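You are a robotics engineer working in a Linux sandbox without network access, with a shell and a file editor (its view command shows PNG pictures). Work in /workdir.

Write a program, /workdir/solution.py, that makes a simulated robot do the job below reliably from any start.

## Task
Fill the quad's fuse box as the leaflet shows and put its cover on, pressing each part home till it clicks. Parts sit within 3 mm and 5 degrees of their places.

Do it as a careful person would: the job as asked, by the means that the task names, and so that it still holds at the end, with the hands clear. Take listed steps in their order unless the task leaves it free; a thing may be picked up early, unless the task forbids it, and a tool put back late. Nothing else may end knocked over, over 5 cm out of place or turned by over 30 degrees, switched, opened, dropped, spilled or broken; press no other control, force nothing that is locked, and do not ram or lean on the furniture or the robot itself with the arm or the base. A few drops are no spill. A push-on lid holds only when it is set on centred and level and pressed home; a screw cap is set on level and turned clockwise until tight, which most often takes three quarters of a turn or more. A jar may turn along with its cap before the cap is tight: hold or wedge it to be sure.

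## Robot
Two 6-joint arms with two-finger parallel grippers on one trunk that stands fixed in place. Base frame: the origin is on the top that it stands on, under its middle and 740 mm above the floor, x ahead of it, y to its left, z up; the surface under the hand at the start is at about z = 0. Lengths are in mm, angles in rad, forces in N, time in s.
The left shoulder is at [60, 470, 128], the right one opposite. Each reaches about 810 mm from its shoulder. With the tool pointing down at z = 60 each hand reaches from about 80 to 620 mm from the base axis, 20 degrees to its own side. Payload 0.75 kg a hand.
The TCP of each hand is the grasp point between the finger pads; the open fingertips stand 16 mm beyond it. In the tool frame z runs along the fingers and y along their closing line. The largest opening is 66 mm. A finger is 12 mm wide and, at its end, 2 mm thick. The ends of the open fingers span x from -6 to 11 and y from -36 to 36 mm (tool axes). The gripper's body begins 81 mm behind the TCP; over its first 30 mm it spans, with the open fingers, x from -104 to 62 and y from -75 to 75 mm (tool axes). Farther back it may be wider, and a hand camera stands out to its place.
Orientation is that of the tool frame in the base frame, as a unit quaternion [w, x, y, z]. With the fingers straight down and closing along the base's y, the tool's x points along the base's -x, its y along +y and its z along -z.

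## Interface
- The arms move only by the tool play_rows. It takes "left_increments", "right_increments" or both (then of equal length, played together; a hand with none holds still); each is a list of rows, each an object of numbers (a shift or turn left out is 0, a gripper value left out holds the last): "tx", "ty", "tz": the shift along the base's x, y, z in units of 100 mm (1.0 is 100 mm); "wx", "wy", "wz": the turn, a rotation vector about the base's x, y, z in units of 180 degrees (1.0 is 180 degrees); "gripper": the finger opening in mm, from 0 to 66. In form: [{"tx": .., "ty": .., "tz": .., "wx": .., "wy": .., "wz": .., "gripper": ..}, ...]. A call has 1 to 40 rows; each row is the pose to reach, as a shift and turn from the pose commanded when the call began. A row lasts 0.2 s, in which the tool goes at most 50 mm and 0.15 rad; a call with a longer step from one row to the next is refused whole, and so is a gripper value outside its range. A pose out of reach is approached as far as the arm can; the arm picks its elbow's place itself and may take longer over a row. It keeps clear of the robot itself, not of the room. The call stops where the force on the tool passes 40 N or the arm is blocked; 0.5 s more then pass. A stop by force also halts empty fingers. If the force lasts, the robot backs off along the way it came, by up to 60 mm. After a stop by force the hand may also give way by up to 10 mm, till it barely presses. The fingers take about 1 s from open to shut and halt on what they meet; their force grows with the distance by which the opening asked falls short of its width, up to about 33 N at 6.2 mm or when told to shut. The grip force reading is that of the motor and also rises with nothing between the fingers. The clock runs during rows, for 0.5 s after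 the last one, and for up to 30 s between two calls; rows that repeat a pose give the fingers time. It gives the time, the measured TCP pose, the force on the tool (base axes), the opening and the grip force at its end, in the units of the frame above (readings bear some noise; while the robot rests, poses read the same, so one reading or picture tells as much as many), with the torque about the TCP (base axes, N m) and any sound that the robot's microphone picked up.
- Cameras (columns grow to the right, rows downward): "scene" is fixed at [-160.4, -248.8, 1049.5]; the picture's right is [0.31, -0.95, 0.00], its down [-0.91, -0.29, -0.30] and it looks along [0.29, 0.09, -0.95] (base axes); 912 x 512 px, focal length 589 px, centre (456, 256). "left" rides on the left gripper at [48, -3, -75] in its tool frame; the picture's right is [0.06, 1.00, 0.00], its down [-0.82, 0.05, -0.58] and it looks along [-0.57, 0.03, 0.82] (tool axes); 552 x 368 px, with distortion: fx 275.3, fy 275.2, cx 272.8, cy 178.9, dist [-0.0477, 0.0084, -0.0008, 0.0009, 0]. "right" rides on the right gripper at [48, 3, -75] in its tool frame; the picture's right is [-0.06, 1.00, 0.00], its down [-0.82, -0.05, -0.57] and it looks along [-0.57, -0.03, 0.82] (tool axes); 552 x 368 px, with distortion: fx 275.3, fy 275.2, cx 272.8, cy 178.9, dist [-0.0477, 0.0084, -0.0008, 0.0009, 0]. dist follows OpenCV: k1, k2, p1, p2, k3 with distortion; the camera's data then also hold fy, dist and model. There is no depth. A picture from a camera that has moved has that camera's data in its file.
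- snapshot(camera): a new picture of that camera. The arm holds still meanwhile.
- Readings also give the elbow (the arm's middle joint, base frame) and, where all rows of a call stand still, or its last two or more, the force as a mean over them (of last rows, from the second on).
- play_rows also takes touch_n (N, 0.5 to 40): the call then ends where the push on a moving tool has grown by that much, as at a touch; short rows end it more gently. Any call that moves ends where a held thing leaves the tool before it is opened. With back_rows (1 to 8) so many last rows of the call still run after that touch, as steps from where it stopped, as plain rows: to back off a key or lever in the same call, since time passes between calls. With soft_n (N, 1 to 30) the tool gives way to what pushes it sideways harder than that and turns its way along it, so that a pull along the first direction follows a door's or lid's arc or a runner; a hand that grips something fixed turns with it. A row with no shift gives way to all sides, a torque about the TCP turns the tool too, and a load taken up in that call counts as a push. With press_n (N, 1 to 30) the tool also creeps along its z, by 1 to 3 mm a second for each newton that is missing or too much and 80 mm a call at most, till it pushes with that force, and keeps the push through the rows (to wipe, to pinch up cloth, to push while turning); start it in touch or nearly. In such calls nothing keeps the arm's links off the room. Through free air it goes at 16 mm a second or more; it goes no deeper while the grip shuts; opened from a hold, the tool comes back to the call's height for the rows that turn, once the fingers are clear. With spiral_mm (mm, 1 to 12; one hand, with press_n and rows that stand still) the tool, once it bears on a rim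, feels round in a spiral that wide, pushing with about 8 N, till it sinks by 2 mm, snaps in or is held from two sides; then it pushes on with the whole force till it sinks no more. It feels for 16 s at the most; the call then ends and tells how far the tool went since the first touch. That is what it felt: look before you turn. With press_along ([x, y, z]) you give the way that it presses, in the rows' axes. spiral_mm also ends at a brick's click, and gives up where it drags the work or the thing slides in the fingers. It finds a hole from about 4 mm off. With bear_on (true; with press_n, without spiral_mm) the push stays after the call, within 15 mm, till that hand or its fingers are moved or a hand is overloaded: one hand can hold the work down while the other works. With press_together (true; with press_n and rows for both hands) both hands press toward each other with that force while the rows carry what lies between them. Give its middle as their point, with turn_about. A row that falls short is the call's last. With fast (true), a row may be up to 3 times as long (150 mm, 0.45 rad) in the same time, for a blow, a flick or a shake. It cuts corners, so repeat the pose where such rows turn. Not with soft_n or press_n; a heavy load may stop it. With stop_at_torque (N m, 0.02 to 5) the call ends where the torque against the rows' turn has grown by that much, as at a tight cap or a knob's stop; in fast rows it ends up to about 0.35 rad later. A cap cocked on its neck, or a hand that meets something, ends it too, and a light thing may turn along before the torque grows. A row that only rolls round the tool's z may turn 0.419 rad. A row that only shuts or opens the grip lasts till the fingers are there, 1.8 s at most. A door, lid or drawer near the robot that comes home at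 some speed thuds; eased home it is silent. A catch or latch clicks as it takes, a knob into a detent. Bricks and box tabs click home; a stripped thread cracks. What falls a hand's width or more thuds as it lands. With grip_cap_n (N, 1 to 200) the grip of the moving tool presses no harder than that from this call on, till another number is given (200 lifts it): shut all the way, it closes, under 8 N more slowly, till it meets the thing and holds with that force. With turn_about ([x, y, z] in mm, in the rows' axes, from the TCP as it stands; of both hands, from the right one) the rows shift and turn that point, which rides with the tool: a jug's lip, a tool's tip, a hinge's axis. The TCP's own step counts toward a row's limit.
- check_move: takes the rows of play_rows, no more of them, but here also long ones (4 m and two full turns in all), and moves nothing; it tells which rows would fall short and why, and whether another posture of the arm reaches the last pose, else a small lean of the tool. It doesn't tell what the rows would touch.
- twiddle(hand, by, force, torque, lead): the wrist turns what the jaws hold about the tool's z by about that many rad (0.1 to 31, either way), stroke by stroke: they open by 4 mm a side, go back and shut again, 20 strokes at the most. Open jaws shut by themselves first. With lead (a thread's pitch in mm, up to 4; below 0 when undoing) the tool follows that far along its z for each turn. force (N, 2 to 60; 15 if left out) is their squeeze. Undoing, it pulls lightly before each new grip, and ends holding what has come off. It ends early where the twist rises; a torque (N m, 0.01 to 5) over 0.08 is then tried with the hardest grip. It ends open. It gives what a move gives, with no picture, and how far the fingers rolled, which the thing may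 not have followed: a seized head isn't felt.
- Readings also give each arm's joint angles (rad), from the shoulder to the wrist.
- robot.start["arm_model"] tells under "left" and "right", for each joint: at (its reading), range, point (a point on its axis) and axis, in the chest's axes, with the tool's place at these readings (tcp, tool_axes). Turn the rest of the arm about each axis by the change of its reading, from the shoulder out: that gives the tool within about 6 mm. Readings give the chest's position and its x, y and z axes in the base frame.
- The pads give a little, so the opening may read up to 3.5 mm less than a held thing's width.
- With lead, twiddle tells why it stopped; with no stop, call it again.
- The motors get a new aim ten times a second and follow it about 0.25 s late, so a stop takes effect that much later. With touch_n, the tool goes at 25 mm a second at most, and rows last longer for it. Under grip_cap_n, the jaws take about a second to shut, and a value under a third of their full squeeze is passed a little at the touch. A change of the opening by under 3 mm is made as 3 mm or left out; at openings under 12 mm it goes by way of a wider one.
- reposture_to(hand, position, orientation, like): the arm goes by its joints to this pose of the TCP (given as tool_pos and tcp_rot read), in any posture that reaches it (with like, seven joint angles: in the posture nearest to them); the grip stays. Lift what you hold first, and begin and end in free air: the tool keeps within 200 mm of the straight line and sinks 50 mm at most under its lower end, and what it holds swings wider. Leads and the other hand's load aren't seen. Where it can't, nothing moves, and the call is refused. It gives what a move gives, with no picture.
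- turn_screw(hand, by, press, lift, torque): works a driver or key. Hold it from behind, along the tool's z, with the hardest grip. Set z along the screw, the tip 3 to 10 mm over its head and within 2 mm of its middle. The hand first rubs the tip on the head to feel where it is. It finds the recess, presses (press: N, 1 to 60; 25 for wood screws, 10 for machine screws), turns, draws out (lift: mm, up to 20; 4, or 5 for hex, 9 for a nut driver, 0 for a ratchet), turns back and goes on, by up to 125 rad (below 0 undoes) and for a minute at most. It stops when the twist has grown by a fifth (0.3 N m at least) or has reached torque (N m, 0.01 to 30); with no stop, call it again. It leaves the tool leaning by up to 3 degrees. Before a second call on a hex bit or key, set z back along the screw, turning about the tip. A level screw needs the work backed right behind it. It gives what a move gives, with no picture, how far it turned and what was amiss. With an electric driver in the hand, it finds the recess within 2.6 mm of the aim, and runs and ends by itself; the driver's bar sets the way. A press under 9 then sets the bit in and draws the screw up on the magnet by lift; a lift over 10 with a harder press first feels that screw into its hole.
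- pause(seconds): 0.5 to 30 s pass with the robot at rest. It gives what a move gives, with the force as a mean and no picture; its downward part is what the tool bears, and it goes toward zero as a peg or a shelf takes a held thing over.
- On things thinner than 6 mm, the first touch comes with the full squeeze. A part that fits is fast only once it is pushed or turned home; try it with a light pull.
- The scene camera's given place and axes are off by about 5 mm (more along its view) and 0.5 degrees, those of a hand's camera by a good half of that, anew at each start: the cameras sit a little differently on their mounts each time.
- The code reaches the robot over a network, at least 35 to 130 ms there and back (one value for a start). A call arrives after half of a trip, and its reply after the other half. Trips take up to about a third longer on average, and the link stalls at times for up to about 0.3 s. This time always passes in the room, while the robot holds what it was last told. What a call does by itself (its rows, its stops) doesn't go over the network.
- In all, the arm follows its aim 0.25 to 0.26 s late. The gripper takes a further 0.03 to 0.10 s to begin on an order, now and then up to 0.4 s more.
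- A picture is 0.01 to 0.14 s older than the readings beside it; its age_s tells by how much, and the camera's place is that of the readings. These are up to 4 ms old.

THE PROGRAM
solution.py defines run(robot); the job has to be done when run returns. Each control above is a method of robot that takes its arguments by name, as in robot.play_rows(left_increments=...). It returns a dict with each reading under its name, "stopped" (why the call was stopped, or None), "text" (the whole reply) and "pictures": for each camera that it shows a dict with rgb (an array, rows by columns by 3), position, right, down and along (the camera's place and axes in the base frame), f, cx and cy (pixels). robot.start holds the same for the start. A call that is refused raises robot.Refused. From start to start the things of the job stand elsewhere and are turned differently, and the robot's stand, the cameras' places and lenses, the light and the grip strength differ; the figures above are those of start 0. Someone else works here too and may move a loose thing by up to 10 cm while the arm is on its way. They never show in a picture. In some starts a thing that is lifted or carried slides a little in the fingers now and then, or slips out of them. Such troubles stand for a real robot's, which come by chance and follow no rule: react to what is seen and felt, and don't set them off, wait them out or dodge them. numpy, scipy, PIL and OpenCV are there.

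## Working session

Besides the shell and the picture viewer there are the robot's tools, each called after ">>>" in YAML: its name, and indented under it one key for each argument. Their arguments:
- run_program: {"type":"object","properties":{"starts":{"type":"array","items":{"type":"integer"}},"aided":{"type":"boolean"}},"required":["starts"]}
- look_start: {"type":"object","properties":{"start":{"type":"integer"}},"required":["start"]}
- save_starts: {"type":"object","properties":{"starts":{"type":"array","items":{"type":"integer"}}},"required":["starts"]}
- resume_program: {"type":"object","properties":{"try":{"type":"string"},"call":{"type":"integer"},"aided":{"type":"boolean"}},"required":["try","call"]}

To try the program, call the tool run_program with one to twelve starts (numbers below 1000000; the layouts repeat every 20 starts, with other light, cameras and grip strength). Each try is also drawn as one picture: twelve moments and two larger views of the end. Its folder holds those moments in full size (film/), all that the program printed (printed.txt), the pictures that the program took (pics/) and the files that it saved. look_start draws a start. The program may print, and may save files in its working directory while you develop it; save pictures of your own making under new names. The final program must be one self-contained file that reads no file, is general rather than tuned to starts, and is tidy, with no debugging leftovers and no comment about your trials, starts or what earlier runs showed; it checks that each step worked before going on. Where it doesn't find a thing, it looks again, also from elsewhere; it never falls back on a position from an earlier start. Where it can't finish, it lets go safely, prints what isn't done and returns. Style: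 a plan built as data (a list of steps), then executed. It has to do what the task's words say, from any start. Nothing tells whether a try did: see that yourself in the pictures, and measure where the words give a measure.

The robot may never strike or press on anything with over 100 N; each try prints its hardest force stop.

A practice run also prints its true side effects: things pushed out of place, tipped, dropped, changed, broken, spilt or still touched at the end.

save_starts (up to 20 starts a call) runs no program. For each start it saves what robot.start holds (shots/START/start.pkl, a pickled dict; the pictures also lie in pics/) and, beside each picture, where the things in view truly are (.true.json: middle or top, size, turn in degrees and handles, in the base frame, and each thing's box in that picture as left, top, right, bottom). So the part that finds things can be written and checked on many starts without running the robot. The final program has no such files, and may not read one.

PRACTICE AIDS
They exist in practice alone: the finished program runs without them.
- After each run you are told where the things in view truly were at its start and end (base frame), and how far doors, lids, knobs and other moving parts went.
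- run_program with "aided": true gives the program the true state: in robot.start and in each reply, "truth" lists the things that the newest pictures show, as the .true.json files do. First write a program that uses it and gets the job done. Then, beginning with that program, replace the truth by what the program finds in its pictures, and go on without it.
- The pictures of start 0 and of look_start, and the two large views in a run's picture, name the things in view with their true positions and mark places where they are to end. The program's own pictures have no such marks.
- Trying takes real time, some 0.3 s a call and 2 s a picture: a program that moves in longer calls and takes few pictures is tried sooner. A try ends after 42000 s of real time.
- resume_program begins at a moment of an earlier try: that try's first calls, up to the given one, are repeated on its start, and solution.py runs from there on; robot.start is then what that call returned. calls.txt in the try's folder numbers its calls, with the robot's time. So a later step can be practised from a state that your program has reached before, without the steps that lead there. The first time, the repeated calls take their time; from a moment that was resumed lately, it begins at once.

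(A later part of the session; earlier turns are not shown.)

```bash
cd /workdir && ls && wc -l src/* && cat build.sh && cat src/a_core.py src/b_edges.py
```

```text
__pycache__
armfit.py
armfit2.py
ba0.py
ba1.py
ba2.py
ba3.py
base.py
build.sh
calls.py
col.py
data.py
dbg.py
dev.py
e_work_old.py
ed.py
fin.py
geo.py
kin.py
mont.py
p1.py
p10.py
p2.py
p3.py
p4.py
p5.py
p6.py
p7.py
p8.py
p9.py
pics
replay.py
runs
shots
slides.py
solution.py
src
src_bak015
src_bak017
start0
t1.py
t10.py
t11.py
t12.py
t13.py
t2.py
t3.py
t4.py
t5.py
t6.py
t7.py
t8.py
t9.py
t_box.py
t_box2.py
t_box3.py
t_cov.py
t_feel.py
t_feel2.py
t_feel3.py
t_feel4.py
t_put.py
v
  146 src/a_core.py
  285 src/b_edges.py
  253 src/c_shapes.py
  184 src/d_arm.py
  146 src/e_things.py
  432 src/f_job.py
 1446 total
cd /workdir; if [ "$1" = final ]; then cat src/[a-z]_*.py | grep -v 'self\.note(' > solution.py; else cat src/[a-z]_*.py dbg.py dev.py $1 > solution.py; fi; python -m py_compile solution.py
import contextlib
import copy
import itertools
from collections import namedtuple

import cv2
import numpy as np
from scipy import optimize, special
from scipy.spatial.transform import Rotation


# ---------------------------------------------------------------- frames

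def frame(rot=None, pos=(0, 0, 0)):
    out = np.eye(4)
    if rot is not None:
        out[:3, :3] = rot
    out[:3, 3] = pos
    return out


def shift(x=0.0, y=0.0, z=0.0):
    return frame(None, (x, y, z))


def turn(axis, degrees):
    return frame(Rotation.from_euler(axis, degrees, degrees=True).as_matrix())


def inv(pose):
    return frame(pose[:3, :3].T, -pose[:3, :3].T @ pose[:3, 3])


def place(pose, points):
    return np.asarray(points, float) @ pose[:3, :3].T + pose[:3, 3]


def twist(vector):
    """The frame for a shift (first three, mm) and a rotation vector (last three)."""
    return frame(Rotation.from_rotvec(vector[3:]).as_matrix(), vector[:3])


def untwist(pose):
    return np.r_[pose[:3, 3], Rotation.from_matrix(pose[:3, :3]).as_rotvec()]


def blend(pose, other, share):
    return pose @ twist(share * untwist(inv(pose) @ other))


def grid_of(*axes):
    """All offsets on a grid; each axis is given as its reach and its step."""
    values = [np.arange(-int(reach / step), int(reach / step) + 1) * float(step) for reach, step in axes]
    return np.stack(np.meshgrid(*values, indexing="ij"), -1).reshape(-1, len(axes))


def reading_pose(reply, side):
    w, x, y, z = reply[side + "_tcp_rot"]
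    return frame(Rotation.from_quat([x, y, z, w]).as_matrix(), reply[side + "_tool_pos"])


# ---------------------------------------------------------------- pictures

class View:
    """One picture with its lens, the place of its camera as read, and a mask of what to ignore."""

    def __init__(self, picture):
        self.rgb = np.asarray(picture["rgb"], np.float32)
        self.height, self.width = self.rgb.shape[:2]
        self.focal = np.array([picture["f"], picture.get("fy", picture["f"])], float)
        self.centre = np.array([picture["cx"], picture["cy"]], float)
        self.dist = np.array(picture.get("dist", np.zeros(5)), float)
        u, _, vt = np.linalg.svd(np.array([picture["right"], picture["down"], picture["along"]], float).T)
        self.pose = frame(u @ vt, picture["position"])
        self.mask = np.zeros((self.height, self.width), np.float32)

    def without(self, mask):
        other = copy.copy(self)
        other.mask = np.maximum(self.mask, mask)
        return other

    def pixels(self, points):
        """Where points of the camera's frame lie in the picture."""
        depth = np.maximum(points[..., 2], 1e-3)
        x, y = np.clip(points[..., 0] / depth, -1.6, 1.6), np.clip(points[..., 1] / depth, -1.6, 1.6)
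        k1, k2, p1, p2, k3 = self.dist[:5]
        r2 = x * x + y * y
        gain = 1 + r2 * (k1 + r2 * (k2 + r2 * k3))
        bent = np.stack([x * gain + 2 * p1 * x * y + p2 * (r2 + 2 * x * x),
                         y * gain + 2 * p2 * x * y + p1 * (r2 + 2 * y * y)], -1)
        return bent * self.focal + self.centre

    def project(self, pose, points):
        return self.pixels(place(pose, points))

    def rays(self, pixels):
        """Directions in the camera's frame, with a depth of one."""
        pixels = np.asarray(pixels, float)
        rays = np.concatenate([(pixels - self.centre) / self.focal, np.ones(pixels.shape[:-1] + (1,))], -1)
        for _ in range(8):
            rays[..., :2] += (pixels - self.pixels(rays)) / self.focal
        return rays

    def inside(self, pixels, margin=0):
        return ((pixels >= margin) & (pixels <= np.array([self.width, self.height]) - 1 - margin)).all(-1)


def sample(image, pixels, border=cv2.BORDER_REPLICATE):
    """The image's values at fractional pixels, for any shape of pixel array."""
    flat = np.asarray(pixels, np.float32).reshape(-1, 2)
    count = len(flat)
    grid = np.zeros((-(-max(count, 1) // 1024) * 1024, 2), np.float32)
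    grid[:count] = flat
    values = cv2.remap(image, grid.reshape(-1, 1024, 2), None, cv2.INTER_LINEAR, borderMode=border)
    return values.reshape((-1,) + image.shape[2:])[:count].reshape(np.shape(pixels)[:-1] + image.shape[2:])


def vertex(before, peak, after):
    """The offset of a parabola's top from the middle one of three values."""
    bend = np.minimum(before - 2 * peak + after, -1e-9)
    return np.clip(0.5 * (before - after) / bend, -0.5, 0.5)


def misfits(view, pose, marks):
    return ((view.project(pose, marks[0]) - marks[1]) * marks[2]).sum(-1)


def fit_pose(view, pose, marks, prior, spread, scale):
    """Moves a thing's pose (in the camera's frame) till its points lie on their marks.

    marks holds the points, the pixels where they were seen, the direction along which each was
    measured and its weight. Returns the pose and the misfits in pixels.
    """
    stiffness, steps = np.diag(1 / np.asarray(spread, float)), np.diag([1e-2] * 3 + [1e-4] * 3)
    for _ in range(6):
        error = misfits(view, pose, marks)
        slope = np.stack([(misfits(view, pose @ twist(step), marks) - error) / step.sum() for step in steps], 1)
        trust = np.sqrt(marks[3]) / (1 + (error / scale) ** 2) / max(0.5 * scale, 0.35)
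        system = np.vstack([slope * trust[:, None], stiffness])
        wanted = -np.r_[error * trust, stiffness @ untwist(inv(prior) @ pose)]
        pose = pose @ twist(np.linalg.lstsq(system, wanted, rcond=None)[0])
    return pose, misfits(view, pose, marks)


def join(*marks):
    return tuple(np.concatenate(column) for column in zip(*marks))


# ---------------------------------------------------------------- edges of known shapes

Block = namedtuple("Block", "low high colour skip radius", defaults=[0.0])
PAINT = "top side foot"
REDNESS, YELLOWNESS = np.array([(0.775, -1.225, 0.45), (0.6, 0.4, -1)], np.float32)


def block(x, y, z, colour, skip="", radius=0.0):
    """A cuboid from half widths or ranges; skip names the levels whose edges don't show, radius rounds them."""
    low, high = np.array([(-v, v) if np.isscalar(v) else v for v in (x, y, z)], float).T
    return Block(low, high, colour, skip, radius)


def moved(blocks, x=0.0, y=0.0, z=0.0):
    return [b._replace(low=b.low + (x, y, z), high=b.high + (x, y, z)) for b in blocks]


def cast(eye, rays, blocks, inset=0.0):
    """How far along each ray the first block lies, which it is, and along which axis its face looks."""
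    rays = np.where(np.abs(rays) < 1e-9, 1e-9, rays)
    a = (np.array([b.low for b in blocks]) + inset - eye)[:, None] / rays
    b = (np.array([b.high for b in blocks]) - inset - eye)[:, None] / rays
    near, leave = np.minimum(a, b), np.maximum(a, b).min(2)
    enter = np.where((near.max(2) < leave) & (leave > 0), near.max(2), np.inf)
    which, index = enter.argmin(0), np.arange(len(rays))
    return enter[which, index], which, near[which, index].argmax(1)


def hidden(eye, points, blocks):
    """Which points lie behind one of the solid blocks, seen from the eye."""
    return cast(eye, points - eye, [b for b in blocks if (b.high - b.low).min() > 0.3], 0.08)[0] < 1


def line_points(start, end, step, trim=1.0):
    length = np.linalg.norm(end - start)
    count = max(1, int(round((length - 2 * trim) / step)))
    along = length / 2 + ((np.arange(count) + 0.5) / count - 0.5) * max(length - 2 * trim, 0)
    tangent = (end - start) / length
    return start + along[:, None] * tangent, np.tile(tangent, (count, 1))


def ring(x, y, z, steps=(3, 2), trim=2.5, middle=0.0):
    """Points and directions round a level rectangle."""
    corners = np.array([(x, y, z), (-x, y, z), (-x, -y, z), (x, -y, z)], float) + (middle, 0, 0)
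    return join(*[line_points(corners[i], corners[i - 1], steps[i % 2], trim) for i in range(4)])


def block_edges(view, pose, blocks, step):
    """Points and directions of the edges that the camera can see and tell apart."""
    eye = inv(pose)[:3, 3]
    found = [(np.zeros((0, 3)),) * 3]
    for low, high, _, skip, radius in blocks:
        ends = np.array([low, high])
        for axis, i, j in itertools.product(range(3), (0, 1), (0, 1)):
            a, b = [k for k in range(3) if k != axis]
            level = "side" if axis == 2 else ("foot", "top")[j]
            if level in skip or high[axis] - low[axis] < 1.5:
                continue
            start, end = low.copy(), high.copy()
            start[a] = end[a] = ends[i, a]
            start[b] = end[b] = ends[j, b]
            facing = [(eye[a] - start[a]) * (2 * i - 1) > 0, (eye[b] - start[b]) * (2 * j - 1) > 0]
            if not any(facing) or (radius and all(facing)):
                continue
            spots, ways = line_points(start, end, step, 1 + radius)
            corner = np.zeros(3)
            corner[[a, b]] = 2 * i - 1, 2 * j - 1
            outward = np.cross(ways[0], eye - start)
            rounding = radius * (outward * np.sign(outward @ corner) / np.linalg.norm(outward) - corner)
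            if all(facing):
                here = view.project(pose, spots)
                along = view.project(pose, spots + ways) - here
                along /= np.linalg.norm(along, axis=1, keepdims=True) + 1e-9
                keep = np.ones(len(spots), bool)
                for k, side in ((a, i), (b, j)):
                    across = spots.copy()
                    across[:, k] = ends[1 - side, k]
                    gap = view.project(pose, across) - here
                    keep &= np.abs(gap[:, 0] * along[:, 1] - gap[:, 1] * along[:, 0]) > 3.5
                spots, ways = spots[keep], ways[keep]
            found.append((spots, ways, spots + rounding))
    sharp, tangents, points = join(*found)
    keep = ~hidden(eye, sharp, blocks)
    return points[keep], tangents[keep]


def edge_frames(view, pose, points, tangents):
    here = view.project(pose, points)
    along = view.project(pose, points + 0.5 * tangents) - here
    size = np.linalg.norm(along, axis=1, keepdims=True) + 1e-9
    along = along / size
    return here, along, np.c_[-along[:, 1], along[:, 0]], 2 * size[:, 0]


def edge_marks(view, pose, edges, reach, floor=4.0, sort="step"):
    """Looks across each edge point for the nearest "step" in colour, "rise" in light or thin "red" line."""
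    points, tangents = edges
    here, along, normal, size = edge_frames(view, pose, points, tangents)
    keep = view.inside(here, 3) & (place(pose, points)[:, 2] > 15) & (size > 0.35) & (sample(view.mask, here) < 0.5)
    points, here, along, normal = points[keep], here[keep], along[keep], normal[keep]
    offsets = np.arange(-reach - 0.5, reach + 0.6, 0.5)
    span = np.arange(-5.5, 5.6) if sort == "red" else np.arange(-2.5, 2.6)

    def profile(across):
        grid = here[:, None, None] + (offsets + across)[:, None, None] * normal[:, None, None]
        return sample(view.rgb, grid + span[:, None] * along[:, None, None]).mean(2)

    if sort == "red":
        steep = ((profile(-1) + profile(0) + profile(1)) / 3 - (profile(-4) + profile(4)) / 2) @ REDNESS
    else:
        change = (profile(1) + profile(0.5) - profile(-0.5) - profile(-1)) / 2
        steep = change.sum(2) / np.sqrt(3) if sort == "rise" else np.linalg.norm(change, axis=2)
    middle = steep[:, 1:-1]
    peaks = (middle >= steep[:, :-2]) & (middle > steep[:, 2:]) & (middle > floor)
    merit = peaks * np.sqrt(np.abs(middle)) * np.exp(-0.5 * (offsets[1:-1] / (0.6 * reach)) ** 2)
    rows, best = np.arange(len(points)), merit.argmax(1) + 1
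    found = offsets[best] + 0.5 * vertex(steep[rows, best - 1], steep[rows, best], steep[rows, best + 1])
    weights = peaks.any(1) * np.clip(steep[rows, best] / (4 * floor), 0, 1)
    return points, here + found[:, None] * normal, normal, weights


def support(marks, misfit, within=1.0):
    """The share of the points looked for that were found where the fitted pose puts them."""
    return float(((marks[3] > 0) & (np.abs(misfit) < within)).sum() / max(len(misfit), 1))


def closeness(marks, misfit):
    """Like the support, but faint marks and those that lie a little off count less."""
    return float((marks[3] / (1 + (misfit / 0.6) ** 2)).sum() / max(len(misfit), 1))


# ---------------------------------------------------------------- colours of known shapes

def tones(rgb):
    """Brightness and two colour contrasts, on a scale where light and colour cast only add a constant."""
    axes = np.array([(0.2, 0.2, 0.2), (1, -1, 0), (0.5, 0.5, -1)], np.float32)
    return np.log(np.asarray(rgb, np.float32) + 12) @ axes.T


def blurred(values, weight, sigma):
    """Blurs the values where they have weight; the blurred weight is the last channel."""
    both = cv2.GaussianBlur(np.dstack([values * weight[..., None], weight]).astype(np.float32), (0, 0), sigma)
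    both[..., :-1] /= both[..., -1:] + 1e-4
    return both


def skin(eye, blocks, blur):
    """Points all over a shape as seen from the eye, and the blurred tones that they should show."""
    low, high = np.min([b.low for b in blocks], 0), np.max([b.high for b in blocks], 0)
    corners = np.array(list(itertools.product(*zip(low, high))))
    corners[:, 2] = np.minimum(corners[:, 2], eye[2] - 30)
    spread = (eye + (corners - eye) * (eye[2] / (eye[2] - corners[:, 2:])))[:, :2]
    step = max(blur / 3, 0.8)
    xs, ys = (np.arange(max(a, c - 40), min(b, d + 40), step)
              for a, b, c, d in zip(spread.min(0), spread.max(0), low, high))
    if eye[2] < 10 or min(len(xs), len(ys)) < 2:
        return np.zeros((2, 0, 3))
    grid = np.stack(np.meshgrid(xs, ys, [0.0], indexing="ij"), -1)[:, :, 0]
    rays = grid.reshape(-1, 3) - eye
    depth, which, axis = cast(eye, rays, blocks)
    colours = np.array([b.colour or (np.nan,) * 3 for b in blocks], float)[which]
    known = np.isfinite(depth) & np.isfinite(colours[:, 0])
    shown = np.nan_to_num(tones(np.where(axis[:, None] == 2, colours, 0.68 * np.maximum(colours - (15, 22, 32), 0))))
    wanted = blurred(shown.reshape(grid.shape), known.reshape(grid.shape[:2]) * 1.0, blur / step).reshape(-1, 4)
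    keep = known & (wanted[:, 3] > 0.7)
    return eye + depth[keep, None] * rays[keep], wanted[keep, :3]


def likeness(view, image, poses, points, wanted):
    """For each pose, from -1 to 1, how like the wanted tones the picture is. Hidden points count against it."""
    scores = []
    lens = np.array([(view.focal[0], 0, view.centre[0]), (0, view.focal[1], view.centre[1]), (0, 0, 1)])
    points = np.c_[points, np.ones(len(points))].astype(np.float32).T
    for part in np.array_split((lens @ poses[:, :3]).astype(np.float32), 1 + len(poses) // 2000):
        rays = part @ points
        depth = np.maximum(rays[:, 2], 1e-3)
        values = cv2.remap(image, rays[:, 0] / depth, rays[:, 1] / depth, cv2.INTER_LINEAR)
        weight = values[..., 3]
        total = weight.sum(1) + 1e-3
        seen = values[..., :3] * weight[..., None]
        a, b = np.einsum("nmc->nc", seen), weight @ wanted
        both = np.einsum("nmc,mc->n", seen, wanted) - (a * b).sum(1) / total
        power = (np.einsum("nmc,nmc->n", seen, values[..., :3]) + weight @ (wanted ** 2).sum(1)
                 - (a * a + b * b).sum(1) / total)
        scores.append(2 * both / (power + (len(wanted) - total) * wanted.var(0).sum() * 0.5))
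    return np.concatenate(scores)


def plain(view, sigma):
    """The picture's tones without the lens's distortion, blurred."""
    grid = np.stack(np.meshgrid(np.arange(view.width), np.arange(view.height)), -1)
    pixels = view.pixels(np.dstack([(grid - view.centre) / view.focal, np.ones(grid.shape[:2])]))
    free = sample(1 - view.mask, pixels, cv2.BORDER_CONSTANT)
    out = blurred(sample(tones(view.rgb), pixels), free, sigma)
    out[..., 3] = free
    return out


def twists(vectors):
    poses = np.tile(np.eye(4), (len(vectors), 1, 1))
    poses[:, :3, :3], poses[:, :3, 3] = Rotation.from_rotvec(vectors[:, 3:]).as_matrix(), vectors[:, :3]
    return poses


def climb(pose, spread, blurs, scorer_for):
    """Searches about that spread round a pose for the best score, from coarse to fine."""
    dice, spread = np.random.default_rng(0), np.asarray(spread, float)
    mean, scatter, score = np.zeros(6), np.eye(6), -1.0
    for blur in blurs:
        scorer = scorer_for(pose @ twist(mean * spread), blur)
        if scorer is None:
            return pose, -1.0
        for _ in range(5):
            tries = np.r_[[mean], dice.multivariate_normal(mean, scatter, 450)]
            scores = scorer(pose @ twists(tries * spread))
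            elite = tries[np.argsort(0.002 * (tries ** 2).sum(1) - scores)[:40]]
            scatter = 0.25 * scatter + 0.75 * (elite - mean).T @ (elite - mean) / len(elite)
            mean, score = elite.mean(0), scores.max()
        scatter = scatter + 0.007 * np.eye(6)
    return pose @ twist(mean * spread), float(score)


def colour_scorer(view, pose, blocks, blur):
    """A function that scores poses near this one by a shape's colours, if enough of it is in view."""
    points, wanted = skin(inv(pose)[:3, 3], blocks, blur)
    pixels = view.project(pose, points)
    keep = np.flatnonzero(view.inside(pixels) & (sample(view.mask, pixels) < 0.5))
    if len(keep) < 60:
        return None
    keep = np.random.default_rng(0).permutation(keep)[:900]
    image = plain(view, blur * view.focal[0] / max(np.median(place(pose, points[keep])[:, 2]), 40))
    return lambda poses: likeness(view, image, poses, points[keep], wanted[keep])


def match(view, pose, blocks, spread, blurs=(6, 3, 1.5)):
    """Finds the pose, within about that spread, at which a shape's colours fit the picture best."""
    return climb(pose, spread, blurs, lambda best, blur: colour_scorer(view, best, blocks, blur))


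def match_lines(view, pose, spread, points, hue):
    """Finds the pose, within about that spread, that puts these points on thin lines of that hue."""
    tinged = view.rgb @ hue
    ridge = cv2.GaussianBlur(tinged, (0, 0), 1.5) - cv2.GaussianBlur(tinged, (0, 0), 5)
    ridge = np.clip(ridge * 60 / view.rgb.mean(), 0, 1 if hue is REDNESS else 5)

    def scorer_for(best, blur):
        pixels = view.project(best, points)
        shown = points[view.inside(pixels, 8) & (sample(view.mask, pixels) < 0.5)]
        image = cv2.GaussianBlur(ridge / max(ridge.max(), 1), (0, 0), blur) * max(1, blur / 2)

        def scorer(poses):
            moved_points = shown @ poses[:, :3, :3].transpose(0, 2, 1) + poses[:, None, :3, 3]
            return sample(image, view.pixels(moved_points), cv2.BORDER_CONSTANT).mean(1)

        return scorer if len(shown) >= 20 else None

    return climb(pose, spread, (7, 4, 1.5), scorer_for)[0]


def fitness(view, pose, blocks):
    scorer = colour_scorer(view, pose, blocks, 2)
    return float(scorer(pose[None])[0]) if scorer else -1.0


def sweep(view, blocks, height, turns, count=3):
    """The likeliest few places for a shape that stands anywhere on the bench, in the camera's frame."""
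    spots = grid_of((330, 11), (600, 11), (0, 1)) + (330, 0, height)
    seen = place(inv(view.pose), spots)
    spots = spots[view.inside(view.pixels(seen)) & (seen[:, 2] > 50) & (np.abs(seen[:, :2]).max(1) < 1.2 * seen[:, 2])]
    if len(spots) == 0:
        return []
    points, wanted = skin(np.array([0, 0, 5000.0]), blocks, 6)
    keep = np.random.default_rng(0).permutation(len(points))[:160]
    image = plain(view, 5 * view.focal[0] / np.median(place(inv(view.pose), spots)[:, 2]))
    vectors = np.array([(*spot, 0, 0, yaw) for spot in spots for yaw in np.radians(turns)])
    poses = inv(view.pose) @ twists(vectors)
    scores, found = likeness(view, image, poses, points[keep], wanted[keep]), []
    for _ in range(count):
        best = scores.argmax()
        found.append(poses[best])
        same = np.linalg.norm(vectors[:, :2] - vectors[best, :2], axis=1) < 40
        scores[same & (np.cos(vectors[:, 5] - vectors[best, 5]) > 0)] = -1
    return found
```

```bash
cd /workdir && cat src/c_shapes.py
```

```text
# ---------------------------------------------------------------- the things' shapes

WOOD, TAN, STEEL, BLACK = (145, 122, 92), (168, 125, 72), (120, 115, 106), (66, 63, 61)
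BRASS, PAPER, GLASS = (150, 122, 68), (215, 205, 190), (127, 123, 115)
COLOURS = {"red": (184, 60, 57), "yellow": (232, 190, 60), "blue": (77, 105, 173),
           "orange": (245, 135, 65), "green": (78, 157, 85), "white": (240, 228, 205)}


def bench(x, y, z):
    return [block(x, y, (z - 0.1, z), WOOD, PAINT)]


# The box's frame lies in the middle of its top, with the label row on its -x side.
FUSE_WAYS = {"red": 71.0, "yellow": 53.0, "blue": 35.0, "orange": 17.0, "green": -1.0}
RELAY_WAYS = (-29.0, -63.0)
LEDGE, PLATE, BOX_HEIGHT, RACK_HEIGHT, COVER_HEIGHT = 18.0, 30.0, 33.0, 19.0, 46.5
RELAY_PINS = ((-7.95, 0, 4.6, 2.05), (0, 8.4, 4.6, 2.05), (0, -8.4, 4.6, 2.05), (8.55, 0, 2.05, 4.6))
SLOTS = np.array([(x, y, 5.4, 2.05) for y in FUSE_WAYS.values() for x in (-8.5, 8.5)]
                 + [(x, y + dy, a, b) for y in RELAY_WAYS for x, dy, a, b in RELAY_PINS])
SLOT_RIMS = np.concatenate([ring(a - 0.5, b - 0.5, 0, (2, 2), 0, x)[0] + (0, y, 0) for x, y, a, b in SLOTS])
BOX = ([block(22, 84, (-LEDGE, 0), BLACK, "foot"), block(24.8, 86.5, (-PLATE, -LEDGE), BLACK, "top side"),
        block((-47, 45.4), 107.4, (-BOX_HEIGHT, -PLATE), STEEL, PAINT)] + bench(62, 115, -BOX_HEIGHT)
       + [block((-41.7, -28), (y - 8, y + 8), (-PLATE, 0.1 - PLATE), COLOURS[name], "foot")
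          for name, y in FUSE_WAYS.items()]
       + [block((-39.8, -29.9), (y - 15.5, y + 15.5), (-PLATE, 0.1 - PLATE), PAPER, "foot") for y in RELAY_WAYS]
       + [block((x - a + rim, x + a - rim), (y - b + rim, y + b - rim), (0, 0.01 + rim / 100), colour, PAINT)
          for x, y, a, b in SLOTS for rim, colour in ((0, BRASS), (1.05, (45, 35, 20)))])


# A part's frame lies in the middle of its body's underside, so that it meets the way's when home.
def fuse(colour):
    return [block(14.55, 4.4, (18.9, 21.4), colour, "foot side"), block(14.4, 3.35, (0, 18.9), colour, "top")]


BLADES = [block((x - 4, x + 4), 0.4, (-12.7, 0), STEEL, "top") for x in (-8.5, 8.5)]
RELAY = [block(14, 14, (2.4, 25), (151, 149, 150), "foot", 1.3), block(14, 14, (0, 2.4), BLACK, PAINT),
         block((-12.5, -8.9), 11.1, (25, 25.1), PAPER, PAINT)]
# The relay's white stripe and both borders of its black base, each with its lighter side to the right.
RELAY_LINES = join(ring(1.8, 11.1, 25, (2, 0.5), 0.9, -10.7),
                   *[line_points(np.array([-x * side, 14 * side, z]), np.array([x * side, 14 * side, z]), 2)
                     for side in (-1, 1) for x, z in ((12, 2.4), (-12, 0))])


def seated(body):
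    """A part among others in the box: its top is lit and its sides lie in the shade."""
    low, high, colour, _, radius = body[0]
    dark = tuple(0.35 * np.array(colour) + 0.65 * np.array(BLACK))
    return [Block(low * (1, 1, 0), high, dark, "foot side", radius),
            Block(np.r_[low[:2], high[2]], high + (0, 0, 0.01), colour, PAINT)] + body[2:]


FUSE_RACK = [block(24, 116, (-RACK_HEIGHT, 0), TAN, "foot side")] + bench(48, 128, -RACK_HEIGHT)
RELAY_RACK = [block(24, 51, (-RACK_HEIGHT, 0), TAN, "foot side")] + bench(42, 66, -RACK_HEIGHT)
FUSE_PLACES, RELAY_PLACES = (-100, -60, -20, 20, 60, 100), (-29, 29)
COVER = [block(25, 87, (0, COVER_HEIGHT), GLASS)]
CROWN, RIM = ring(25, 87, COVER_HEIGHT), ring(25.3, 88, 2)

# The middle between the fingertips' ends, in the tool's frame.
TIP = shift(3.65, 0, 16.2)
DOWN = frame(np.diag([-1.0, 1.0, -1.0]))


def finger_outline(side, opening):
    """Tip corners and a far point on each long edge of a finger, in the frame of the tips."""
    points = np.array([(11.05, 14.7, -30.2), (4.95, 1.9, 0), (4.95, -0.1, 0), (-4.95, -0.1, 0), (-15.75, 2.9, -30.2)])
    points[:, 1] = side * (points[:, 1] + opening / 2)
    return points


def finger_mask(view, tips, opening, grow=3):
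    mask = np.zeros((view.height, view.width), np.float32)
    for side in (-1, 1):
        outer, a, b, c, inner = finger_outline(side, opening)
        line = np.array([a + 1.6 * (outer - a), outer, (a + outer) / 2, a, b, c, inner, c + 1.8 * (inner - c)])
        pixels = view.project(tips, line)
        edge = 0 if side < 0 else view.width
        corners = np.r_[pixels, [(pixels[-1, 0], view.height), (edge, view.height), (edge, pixels[0, 1])]]
        cv2.fillPoly(mask, [np.round(corners).astype(np.int32)], 1.0)
    return cv2.dilate(mask, np.ones((2 * grow + 1, 2 * grow + 1), np.uint8))


def find_fingers(view, guess, opening):
    """The frame of the fingertips as this camera sees it, and how well it fits."""
    lines, signs = [], []
    for side in (-1, 1):
        outer, a, b, c, inner = finger_outline(side, opening)
        for start, end, sign in ((b, c, 1), (a, outer, -1), (c, inner, 1)):
            lines.append(line_points(start, start + 0.9 * (end - start), 2.0, 1.2))
            signs += [sign * side] * len(lines[-1][0])
    edges = join(*lines)
    outward = 2 * edge_frames(view, guess, *edges)[2] * np.array(signs)[:, None]
    light = np.log(cv2.GaussianBlur(view.rgb.mean(2), (0, 0), 1.2) + 10)
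    offsets = grid_of((11, 0.8), (8, 0.8), (13, 1))
    pixels = view.project(guess, edges[0] + offsets[:, None])
    score = np.minimum(sample(light, pixels + outward) - sample(light, pixels - outward), 0.5).sum(1)
    pose = guess @ shift(*offsets[score.argmax()])
    for reach in (4, 2):
        marks = edge_marks(view, pose, edges, reach, floor=2.5)
        pose, misfit = fit_pose(view, pose, marks, guess, [6, 6, 6, 0.003, 0.003, 0.003], reach / 3)
    return pose, support(marks, misfit, 0.7)


def slot_marks(view, pose, reach, blocks):
    """Finds the brass rim of each free slot near the place where the box's pose puts it."""
    light = view.rgb[..., 0] * 0.7 + view.rgb[..., 1] * 0.3
    eye, found = inv(pose)[:3, 3], []

    def window(half):
        return np.stack(np.meshgrid(np.arange(-half[0], half[0] + 0.1, 0.5),
                                    np.arange(-half[1], half[1] + 0.1, 0.5)), -1)

    def patch(local, size, soft):
        return np.prod(special.erf((size - local) / soft) + special.erf((size + local) / soft), -1) / 4

    for x, y, a, b in SLOTS:
        corners = np.array([(x + i * (a + 0.8), y + j * (b + 0.8), 0) for i in (-1, 0, 1) for j in (-1, 1)])
        if hidden(eye, corners, blocks).any() or sample(view.mask, view.project(pose, corners)).max() > 0.5:
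            continue
        centre, along_x, along_y = view.project(pose, [(x, y, 0), (x + 1, y, 0), (x, y + 1, 0)])
        stretch = np.c_[along_x - centre, along_y - centre]
        half = np.ceil(np.abs(stretch) @ [a + 1.3, b + 1.3] + 1).astype(int)
        if not view.inside(np.array([centre - half, centre + half])).all() or abs(np.linalg.det(stretch)) < 0.3:
            continue
        back = np.linalg.inv(stretch)
        local, soft, size = window(half) @ back.T, 1.06 * np.linalg.norm(back, axis=1), np.array([a, b])
        template = (patch(local, size, soft) - 1.65 * patch(local, size - 1.05, soft)).astype(np.float32)
        score = cv2.matchTemplate(sample(light, centre + window(half + reach)), template, cv2.TM_CCOEFF_NORMED)
        i, j = np.add(np.unravel_index(score[1:-1, 1:-1].argmax(), np.subtract(score.shape, 2)), 1)
        top = np.array([j + vertex(*score[i, j - 1:j + 2]), i + vertex(*score[i - 1:i + 2, j])])
        found.append((x, y, 0, *(centre + top / 2 - reach), 6 * score[i, j] ** 4 * (score[i, j] > 0.6)))
    found = np.repeat(np.array(found).reshape(-1, 6), 2, 0)
    return found[:, :3], found[:, 3:5], np.tile(np.eye(2), (len(found) // 2, 1)), found[:, 5]


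def track(view, pose, prior, spread, blocks, slots=False):
    """Fits a shape's edges to a picture, from a pose that is a few pixels off. Gives their support too."""
    for reach in (5, 3, 2):
        marks = edge_marks(view, pose, block_edges(view, pose, blocks, 2.2), reach)
        if slots:
            marks = join(marks, slot_marks(view, pose, reach, blocks))
        pose, misfit = fit_pose(view, pose, marks, prior, spread, reach / 3)
    return pose, support(marks, misfit)


def track_part(view, pose, prior, spread, blocks):
    """Fits a fuse or a relay in the fingers; a relay's own markings count double, as no background spoils them."""
    for reach in (5, 3, 2):
        marks = edge_marks(view, pose, block_edges(view, pose, blocks, 2.2), reach)
        if blocks[0] is RELAY[0]:
            shown = ~hidden(inv(pose)[:3, 3], RELAY_LINES[0], blocks)
            lines = edge_marks(view, pose, [column[shown] for column in RELAY_LINES], reach, 8, "rise")
            marks = join(marks, lines, lines)
        pose, misfit = fit_pose(view, pose, marks, prior, spread, reach / 3)
    return pose, closeness(marks, misfit)


def tint(view, colour):
    """For each pixel, from 0 to 1, how well it has the hue of that strong colour."""
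    seen, wanted = tones(view.rgb)[..., 1:] @ (1, 1j), tones(colour)[1:] @ (1, 1j)
    ratio = seen / wanted
    return (np.clip((ratio.real - 0.4) / 0.35, 0, 1) * np.exp(-(np.angle(ratio) / 0.45) ** 4)).astype(np.float32)


def outlined(view, pose, blocks, tinted):
    """How well, up to 1, a shape's outline has its own colour just inside and another just outside."""
    here, _, normal, _ = edge_frames(view, pose, *block_edges(view, pose, blocks, 1.5))
    sides = here + np.array([-2.5, 2.5])[:, None, None] * normal
    inward = np.diff(sample(shade(view, pose, blocks, 0), sides), axis=0)[0]
    keep = (np.abs(inward) > 0.8) & (sample(view.mask, sides).max(0) < 0.5)
    return float((inward * np.diff(sample(tinted, sides), axis=0)[0])[keep].sum() / max(keep.sum(), 1))


def find_held(view, prior, pad, body, extras):
    """Finds a fuse or relay that may have slid, or tipped about the pads. Gives the fit's merit too."""
    narrow, wide = (0.5, 1.5, 1.5, 0.04, 0.005, 0.005), (1, 6, 6, 0.12, 0.012, 0.012)
    tinted = None if body is RELAY else tint(view, body[0].colour)

    def fit(start, spread):
        pose, merit = track_part(view, start, prior, spread, body + extras)
        if tinted is not None:
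            merit = (merit + outlined(view, pose, body, tinted)) / 2
        return merit + 0.04 * (spread is narrow) - 0.25 * abs(untwist(inv(prior) @ pose)[3]), merit, pose

    fits = [fit(prior, narrow)]
    for reach, enough in ((1, 0.78), (2, 0.64), (3, 0.55)):
        if max(one[1] for one in fits) < enough:
            offsets = grid_of((2 * reach, 2), (3 * reach, 3), (7 * reach, 7))
            for y, z, degrees in offsets[np.abs(offsets / (2, 3, 7)).max(1) == reach]:
                fits.append(fit(prior @ shift(*(pad + (0, y, z))) @ turn("x", degrees) @ shift(*-pad), wide))
    return max(fits, key=lambda one: one[0])[:0:-1]


def glare(view):
    """A mask of the spots where the clear cover mirrors a lamp."""
    light = view.rgb.min(2)
    return cv2.dilate((light > max(205, 1.7 * np.median(light))).astype(np.float32), np.ones((9, 9), np.uint8))


def match_rim(view, pose, spread):
    """Poses within about that spread that put the cover's red rim on thin red lines; the rim leaves its roll open."""
    best = match_lines(view, pose, spread, RIM[0], REDNESS)
    return [best @ turn("y", degrees) for degrees in (0, -2, 2, -4, 4, -6, 6)]


def track_cover(view, pose, prior, spread, rim=True):
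    """Fits the cover by its top's edges and its rim; the support is that of the worse of the two."""
    view = view.without(glare(view))
    for reach in (5, 4, 2.5):
        sets = [edge_marks(view, pose, CROWN, reach, 1.8)] + [edge_marks(view, pose, RIM, reach, 0.6, "red")] * rim
        pose, misfit = fit_pose(view, pose, join(*sets), prior, spread, reach / 3)
    return pose, min(map(support, sets, np.split(misfit, [len(sets[0][0])])))


def find_held_cover(view, prior):
    """Finds the cover in the fingers, where it may have slid down. Gives the fit's merit too."""
    pose, merit = track_cover(view, prior, prior, (0.5, 1.5, 1.5, 0.04, 0.005, 0.005))
    fits, wide = [(merit + 0.04, pose)], (2, 6, 6, 0.12, 0.04, 0.012)
    for slide in (0, 7, 14):
        if slide == 0 or max(one[0] for one in fits) < 0.9:
            starts = match_rim(view, prior @ shift(z=-slide), wide)
            fits += [track_cover(view, start, prior, wide)[::-1] for start in starts]
    return max(fits, key=lambda one: one[0])[::-1]


def through_cover(view, pose):
    """The picture of what lies under the cover, with its haze taken out."""
    clear = view.without(np.maximum(glare(view), 1 - shade(view, pose, [block(20, 84, (46, COVER_HEIGHT), None)], 0)))
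    haze = np.median(view.rgb[clear.mask < 0.5], 0) if clear.mask.min() < 0.5 else 0
    clear.rgb = np.clip((view.rgb - haze) * 2.5 + 0.8 * haze, 0, 255).astype(np.float32)
    return clear


def read_colours(view, pose):
    """Tells which fuse stands at each place of the rack, and how far the worst is from its colour."""
    spots = grid_of((9, 1.5), (2, 1), (0, 1)) + np.array([(0, y, 21.4) for y in FUSE_PLACES])[:, None]
    pixels = view.project(pose, spots)
    if not view.inside(pixels).all() or sample(view.mask, pixels).max() > 0.5:
        return None, np.inf
    seen, known = tones(np.median(sample(view.rgb, pixels), 1)), tones(list(COLOURS.values()))
    cost = (((seen - seen.mean(0))[:, None] - (known - known.mean(0))) ** 2).sum(2)
    places, names = optimize.linear_sum_assignment(cost)
    return {FUSE_PLACES[i]: list(COLOURS)[j] for i, j in zip(places, names)}, np.sqrt(cost[places, names].max())


def shade(view, pose, blocks, grow=2):
    """A mask of what these blocks cover."""
    mask = np.zeros((view.height, view.width), np.float32)
    for low, high, *_ in blocks:
        pixels = view.project(pose, list(itertools.product(*zip(low, high))))
        cv2.fillConvexPoly(mask, cv2.convexHull(np.round(pixels).astype(np.int32)), 1.0)
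    return cv2.dilate(mask, np.ones((2 * grow + 1, 2 * grow + 1), np.uint8))
```

```bash
cd /workdir && cat src/d_arm.py
```

```text
# ---------------------------------------------------------------- the arms

class Stuck(Exception):
    """A step didn't work out."""


class Slipped(Stuck):
    """The part has left the fingers."""


class Lost(Stuck):
    """A thing isn't where it was thought to be."""

    def __init__(self, thing):
        super().__init__(f"the {thing.name} isn't where it was seen")
        self.thing = thing


def between(start, goal):
    """The shift and the turn, in the base's axes, that lead from one pose to another."""
    return np.r_[goal[:3, 3] - start[:3, 3], Rotation.from_matrix(goal[:3, :3] @ start[:3, :3].T).as_rotvec()]


def advanced(pose, way):
    return frame(Rotation.from_rotvec(way[3:]).as_matrix() @ pose[:3, :3], pose[:3, 3] + way[:3])


def row_of(way):
    return dict(zip(("tx", "ty", "tz", "wx", "wy", "wz"), (way / np.repeat([100, np.pi], 3)).tolist()))


class Hand:
    """One arm, steered in joint space so that the friction's dead band can be allowed for.

    All poses are in the frame of the readings; `tips` is where the hand's camera sees the
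    fingertips, in the tool's frame, so that fingers and things share the camera's errors.
    """

    GIVE = np.array([2.5, 2.5, 2.0, 3.0, 3.0, 3.0]) / 1e6  # rad for each N mm on a joint

    def __init__(self, robot, side):
        self.robot, self.side, start = robot, side, robot.start
        model = start["arm_model"][side]
        chest = frame(np.array(start["chest axes"]).T, start["chest position"])
        self.used = [i for i, axis in enumerate(model["axis"]) if np.linalg.norm(axis) > 0.5]
        axes = np.array(model["axis"])[self.used] @ chest[:3, :3].T
        self.axes = axes / np.linalg.norm(axes, axis=1, keepdims=True)
        self.pivots = place(chest, np.array(model["point"])[self.used])
        self.zero = np.array(model["at"])[self.used]
        self.rest = chest @ frame(Rotation.from_matrix(np.array(model["tool_axes"]).T).as_matrix(), model["tcp"])
        self.shoulder = self.pivots[1]
        self.outward = np.sign(self.shoulder[1])
        self.take(start)
        self.command, self.slack = self.pose, np.zeros(6)
        view = View(start["pictures"][side])
        self.mount, self.looks = inv(view.pose) @ self.pose, 0
        self.seen_tips = find_fingers(view, self.mount @ TIP, self.opening)[0]
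        self.least_opening, self.touching, self.clicked = 0.0, False, False

    @property
    def tips(self):
        return inv(self.mount) @ self.seen_tips

    def take(self, reply):
        self.reply = reply
        self.pose = reading_pose(reply, self.side)
        self.opening = reply[self.side + "_opening"]
        self.force = np.array(reply.get(self.side + "_mean force", reply[self.side + "_force"]), float)
        self.joints = self.solve(self.pose, np.array(reply[self.side + "_joint angles"])[self.used])

    def chain(self, joints):
        """The tool's pose at these joint angles and its Jacobian."""
        pose, lines = np.eye(4), []
        turns = Rotation.from_rotvec(self.axes * (joints - self.zero)[:, None]).as_matrix()
        for axis, pivot, rot in zip(self.axes, self.pivots, turns):
            lines.append((pose[:3, :3] @ axis, place(pose, pivot)))
            pose = pose @ frame(rot, pivot - rot @ pivot)
        pose = pose @ self.rest
        axes, pivots = np.array(lines).transpose(1, 0, 2)
        return pose, np.c_[np.cross(axes, pose[:3, 3] - pivots), axes].T

    def solve(self, pose, joints):
        scale = np.repeat([1, 200], 3)
        for _ in range(30):
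            now, jacobian = self.chain(joints)
            error, jacobian = between(now, pose) * scale, jacobian * scale[:, None]
            if np.abs(error).max() < 0.005:
                break
            step = np.linalg.solve(jacobian.T @ jacobian + 4 * np.eye(6), jacobian.T @ error)
            joints = joints + step / max(1, np.abs(step).max() / 0.3)
        return joints

    def reaches(self, *poses, spare=20):
        """Whether the arm reaches these poses, even if they lie that much nearer or farther."""
        rows = []
        for pose, extra in itertools.product(poses, (-spare, spare)):
            away = pose[:2, 3] - self.shoulder[:2]
            rows.append(row_of(between(self.command, shift(*(extra * away / np.linalg.norm(away))) @ pose)))
        return "would fall short" not in self.robot.check_move(**{self.side + "_increments": rows})["text"]

    def band(self, joints):
        """How far friction keeps each joint behind its command."""
        wrist = place(self.chain(joints)[0], (0, 0, -150))
        reach = np.linalg.norm((wrist - self.shoulder)[:2])
        return np.array([2.6, 4 + 0.029 * reach, 6, 2, 2.5, 3.5]) / 1000

    def play(self, commands, grip=None, slack=None):
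        """Plays commanded poses as rows; a stop is a fault unless a touch is expected."""
        path, lag = [], self.lag
        self.slack = self.slack if slack is None else slack
        for last, command in zip([self.command] + commands, commands):
            way = between(last, command)
            count = int(max(np.linalg.norm(way[:3]) / 48, np.linalg.norm(way[3:]) / 0.14)) + 1
            path += [advanced(last, way * part) for part in np.arange(1, count + 1) / count]
        while path:
            rows = [row_of(between(self.command, pose)) for pose in path[:40]]
            if grip is not None:
                rows[0]["gripper"] = float(grip)
            self.take(self.robot.play_rows(**{self.side + "_increments": rows}))
            self.command, path, stopped = path[len(rows) - 1], path[40:], self.reply["stopped"]
            self.clicked |= any(sound in str(self.reply.get("heard")) for sound in ("snap", "click"))
            if stopped:
                self.command, self.slack, path = self.pose, np.zeros(6), []
            elif "out of reach" in self.reply["text"]:
                self.command, self.slack, path = advanced(self.pose, lag), np.zeros(6), []
            if self.opening < self.least_opening:
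                self.least_opening = 0.0
                raise Slipped("it slipped out of the fingers")
            if stopped and not self.touching:
                raise Stuck(stopped)

    @property
    def lag(self):
        """How far the tool is behind its command, friction aside."""
        return between(self.chain(self.joints + self.slack)[0], self.command)

    def follow(self, poses, grip=None, push=(0, 0, 0)):
        """Takes the tool through these poses, each joint led by its dead band, adding a push in N."""
        joints, slack, commands = self.joints, self.slack, []
        give = self.GIVE * (self.chain(joints)[1][:3].T @ push)
        for pose in poses:
            goal = self.solve(pose, joints)
            moving = ((goal - joints) * slack > 0) | (np.abs(goal - joints) > 0.0008)
            slack = np.where(moving, np.sign(goal - joints) * self.band(goal), slack)
            joints = np.where(moving, goal, joints)
            commands.append(advanced(self.chain(joints + slack + give)[0], self.lag))
        self.play(commands, grip, slack)

    def move(self, goal, grip=None, pace=35.0):
        """A straight move that eases in and out."""
        start, way = self.pose, between(self.pose, goal)
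        count = min(30, int(np.ceil(1.5 * max(np.linalg.norm(way[:3]) / pace, np.linalg.norm(way[3:]) / 0.11))) + 1)
        parts = np.arange(1, count + 1) / count
        self.follow([advanced(start, way * part ** 2 * (3 - 2 * part)) for part in parts], grip)

    def settle(self, goal, within, below=1.5, tries=5):
        """Moves to the goal till the fingertips are that near to it, sideways and in height."""
        for _ in range(tries):
            self.move(goal, pace=15)
            miss = (self.pose @ self.tips - goal @ self.tips)[:3, 3]
            if np.linalg.norm(miss[:2]) < within and abs(miss[2]) < below:
                break
        if np.linalg.norm(miss) > 3 + within + below:
            raise Stuck("the hand doesn't get there")

    def relax(self, lag):
        """Stays in place and stops pushing; lag is what it was in free air."""
        self.play([advanced(self.pose, lag)] * 2, slack=np.zeros(6))

    def grip(self, opening):
        self.least_opening = 0.0
        self.play([self.command], opening)

    def look(self):
        """Takes a picture; the tool's place in the camera's frame is the mean over all of them."""
        view = View(self.robot.snapshot(camera=self.side)["pictures"][self.side])
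        self.looks += 1
        self.mount = blend(self.mount, inv(view.pose) @ self.pose, 1 / self.looks)
        return view

    def fingers(self, view):
        return finger_mask(view, self.seen_tips, self.opening)
```

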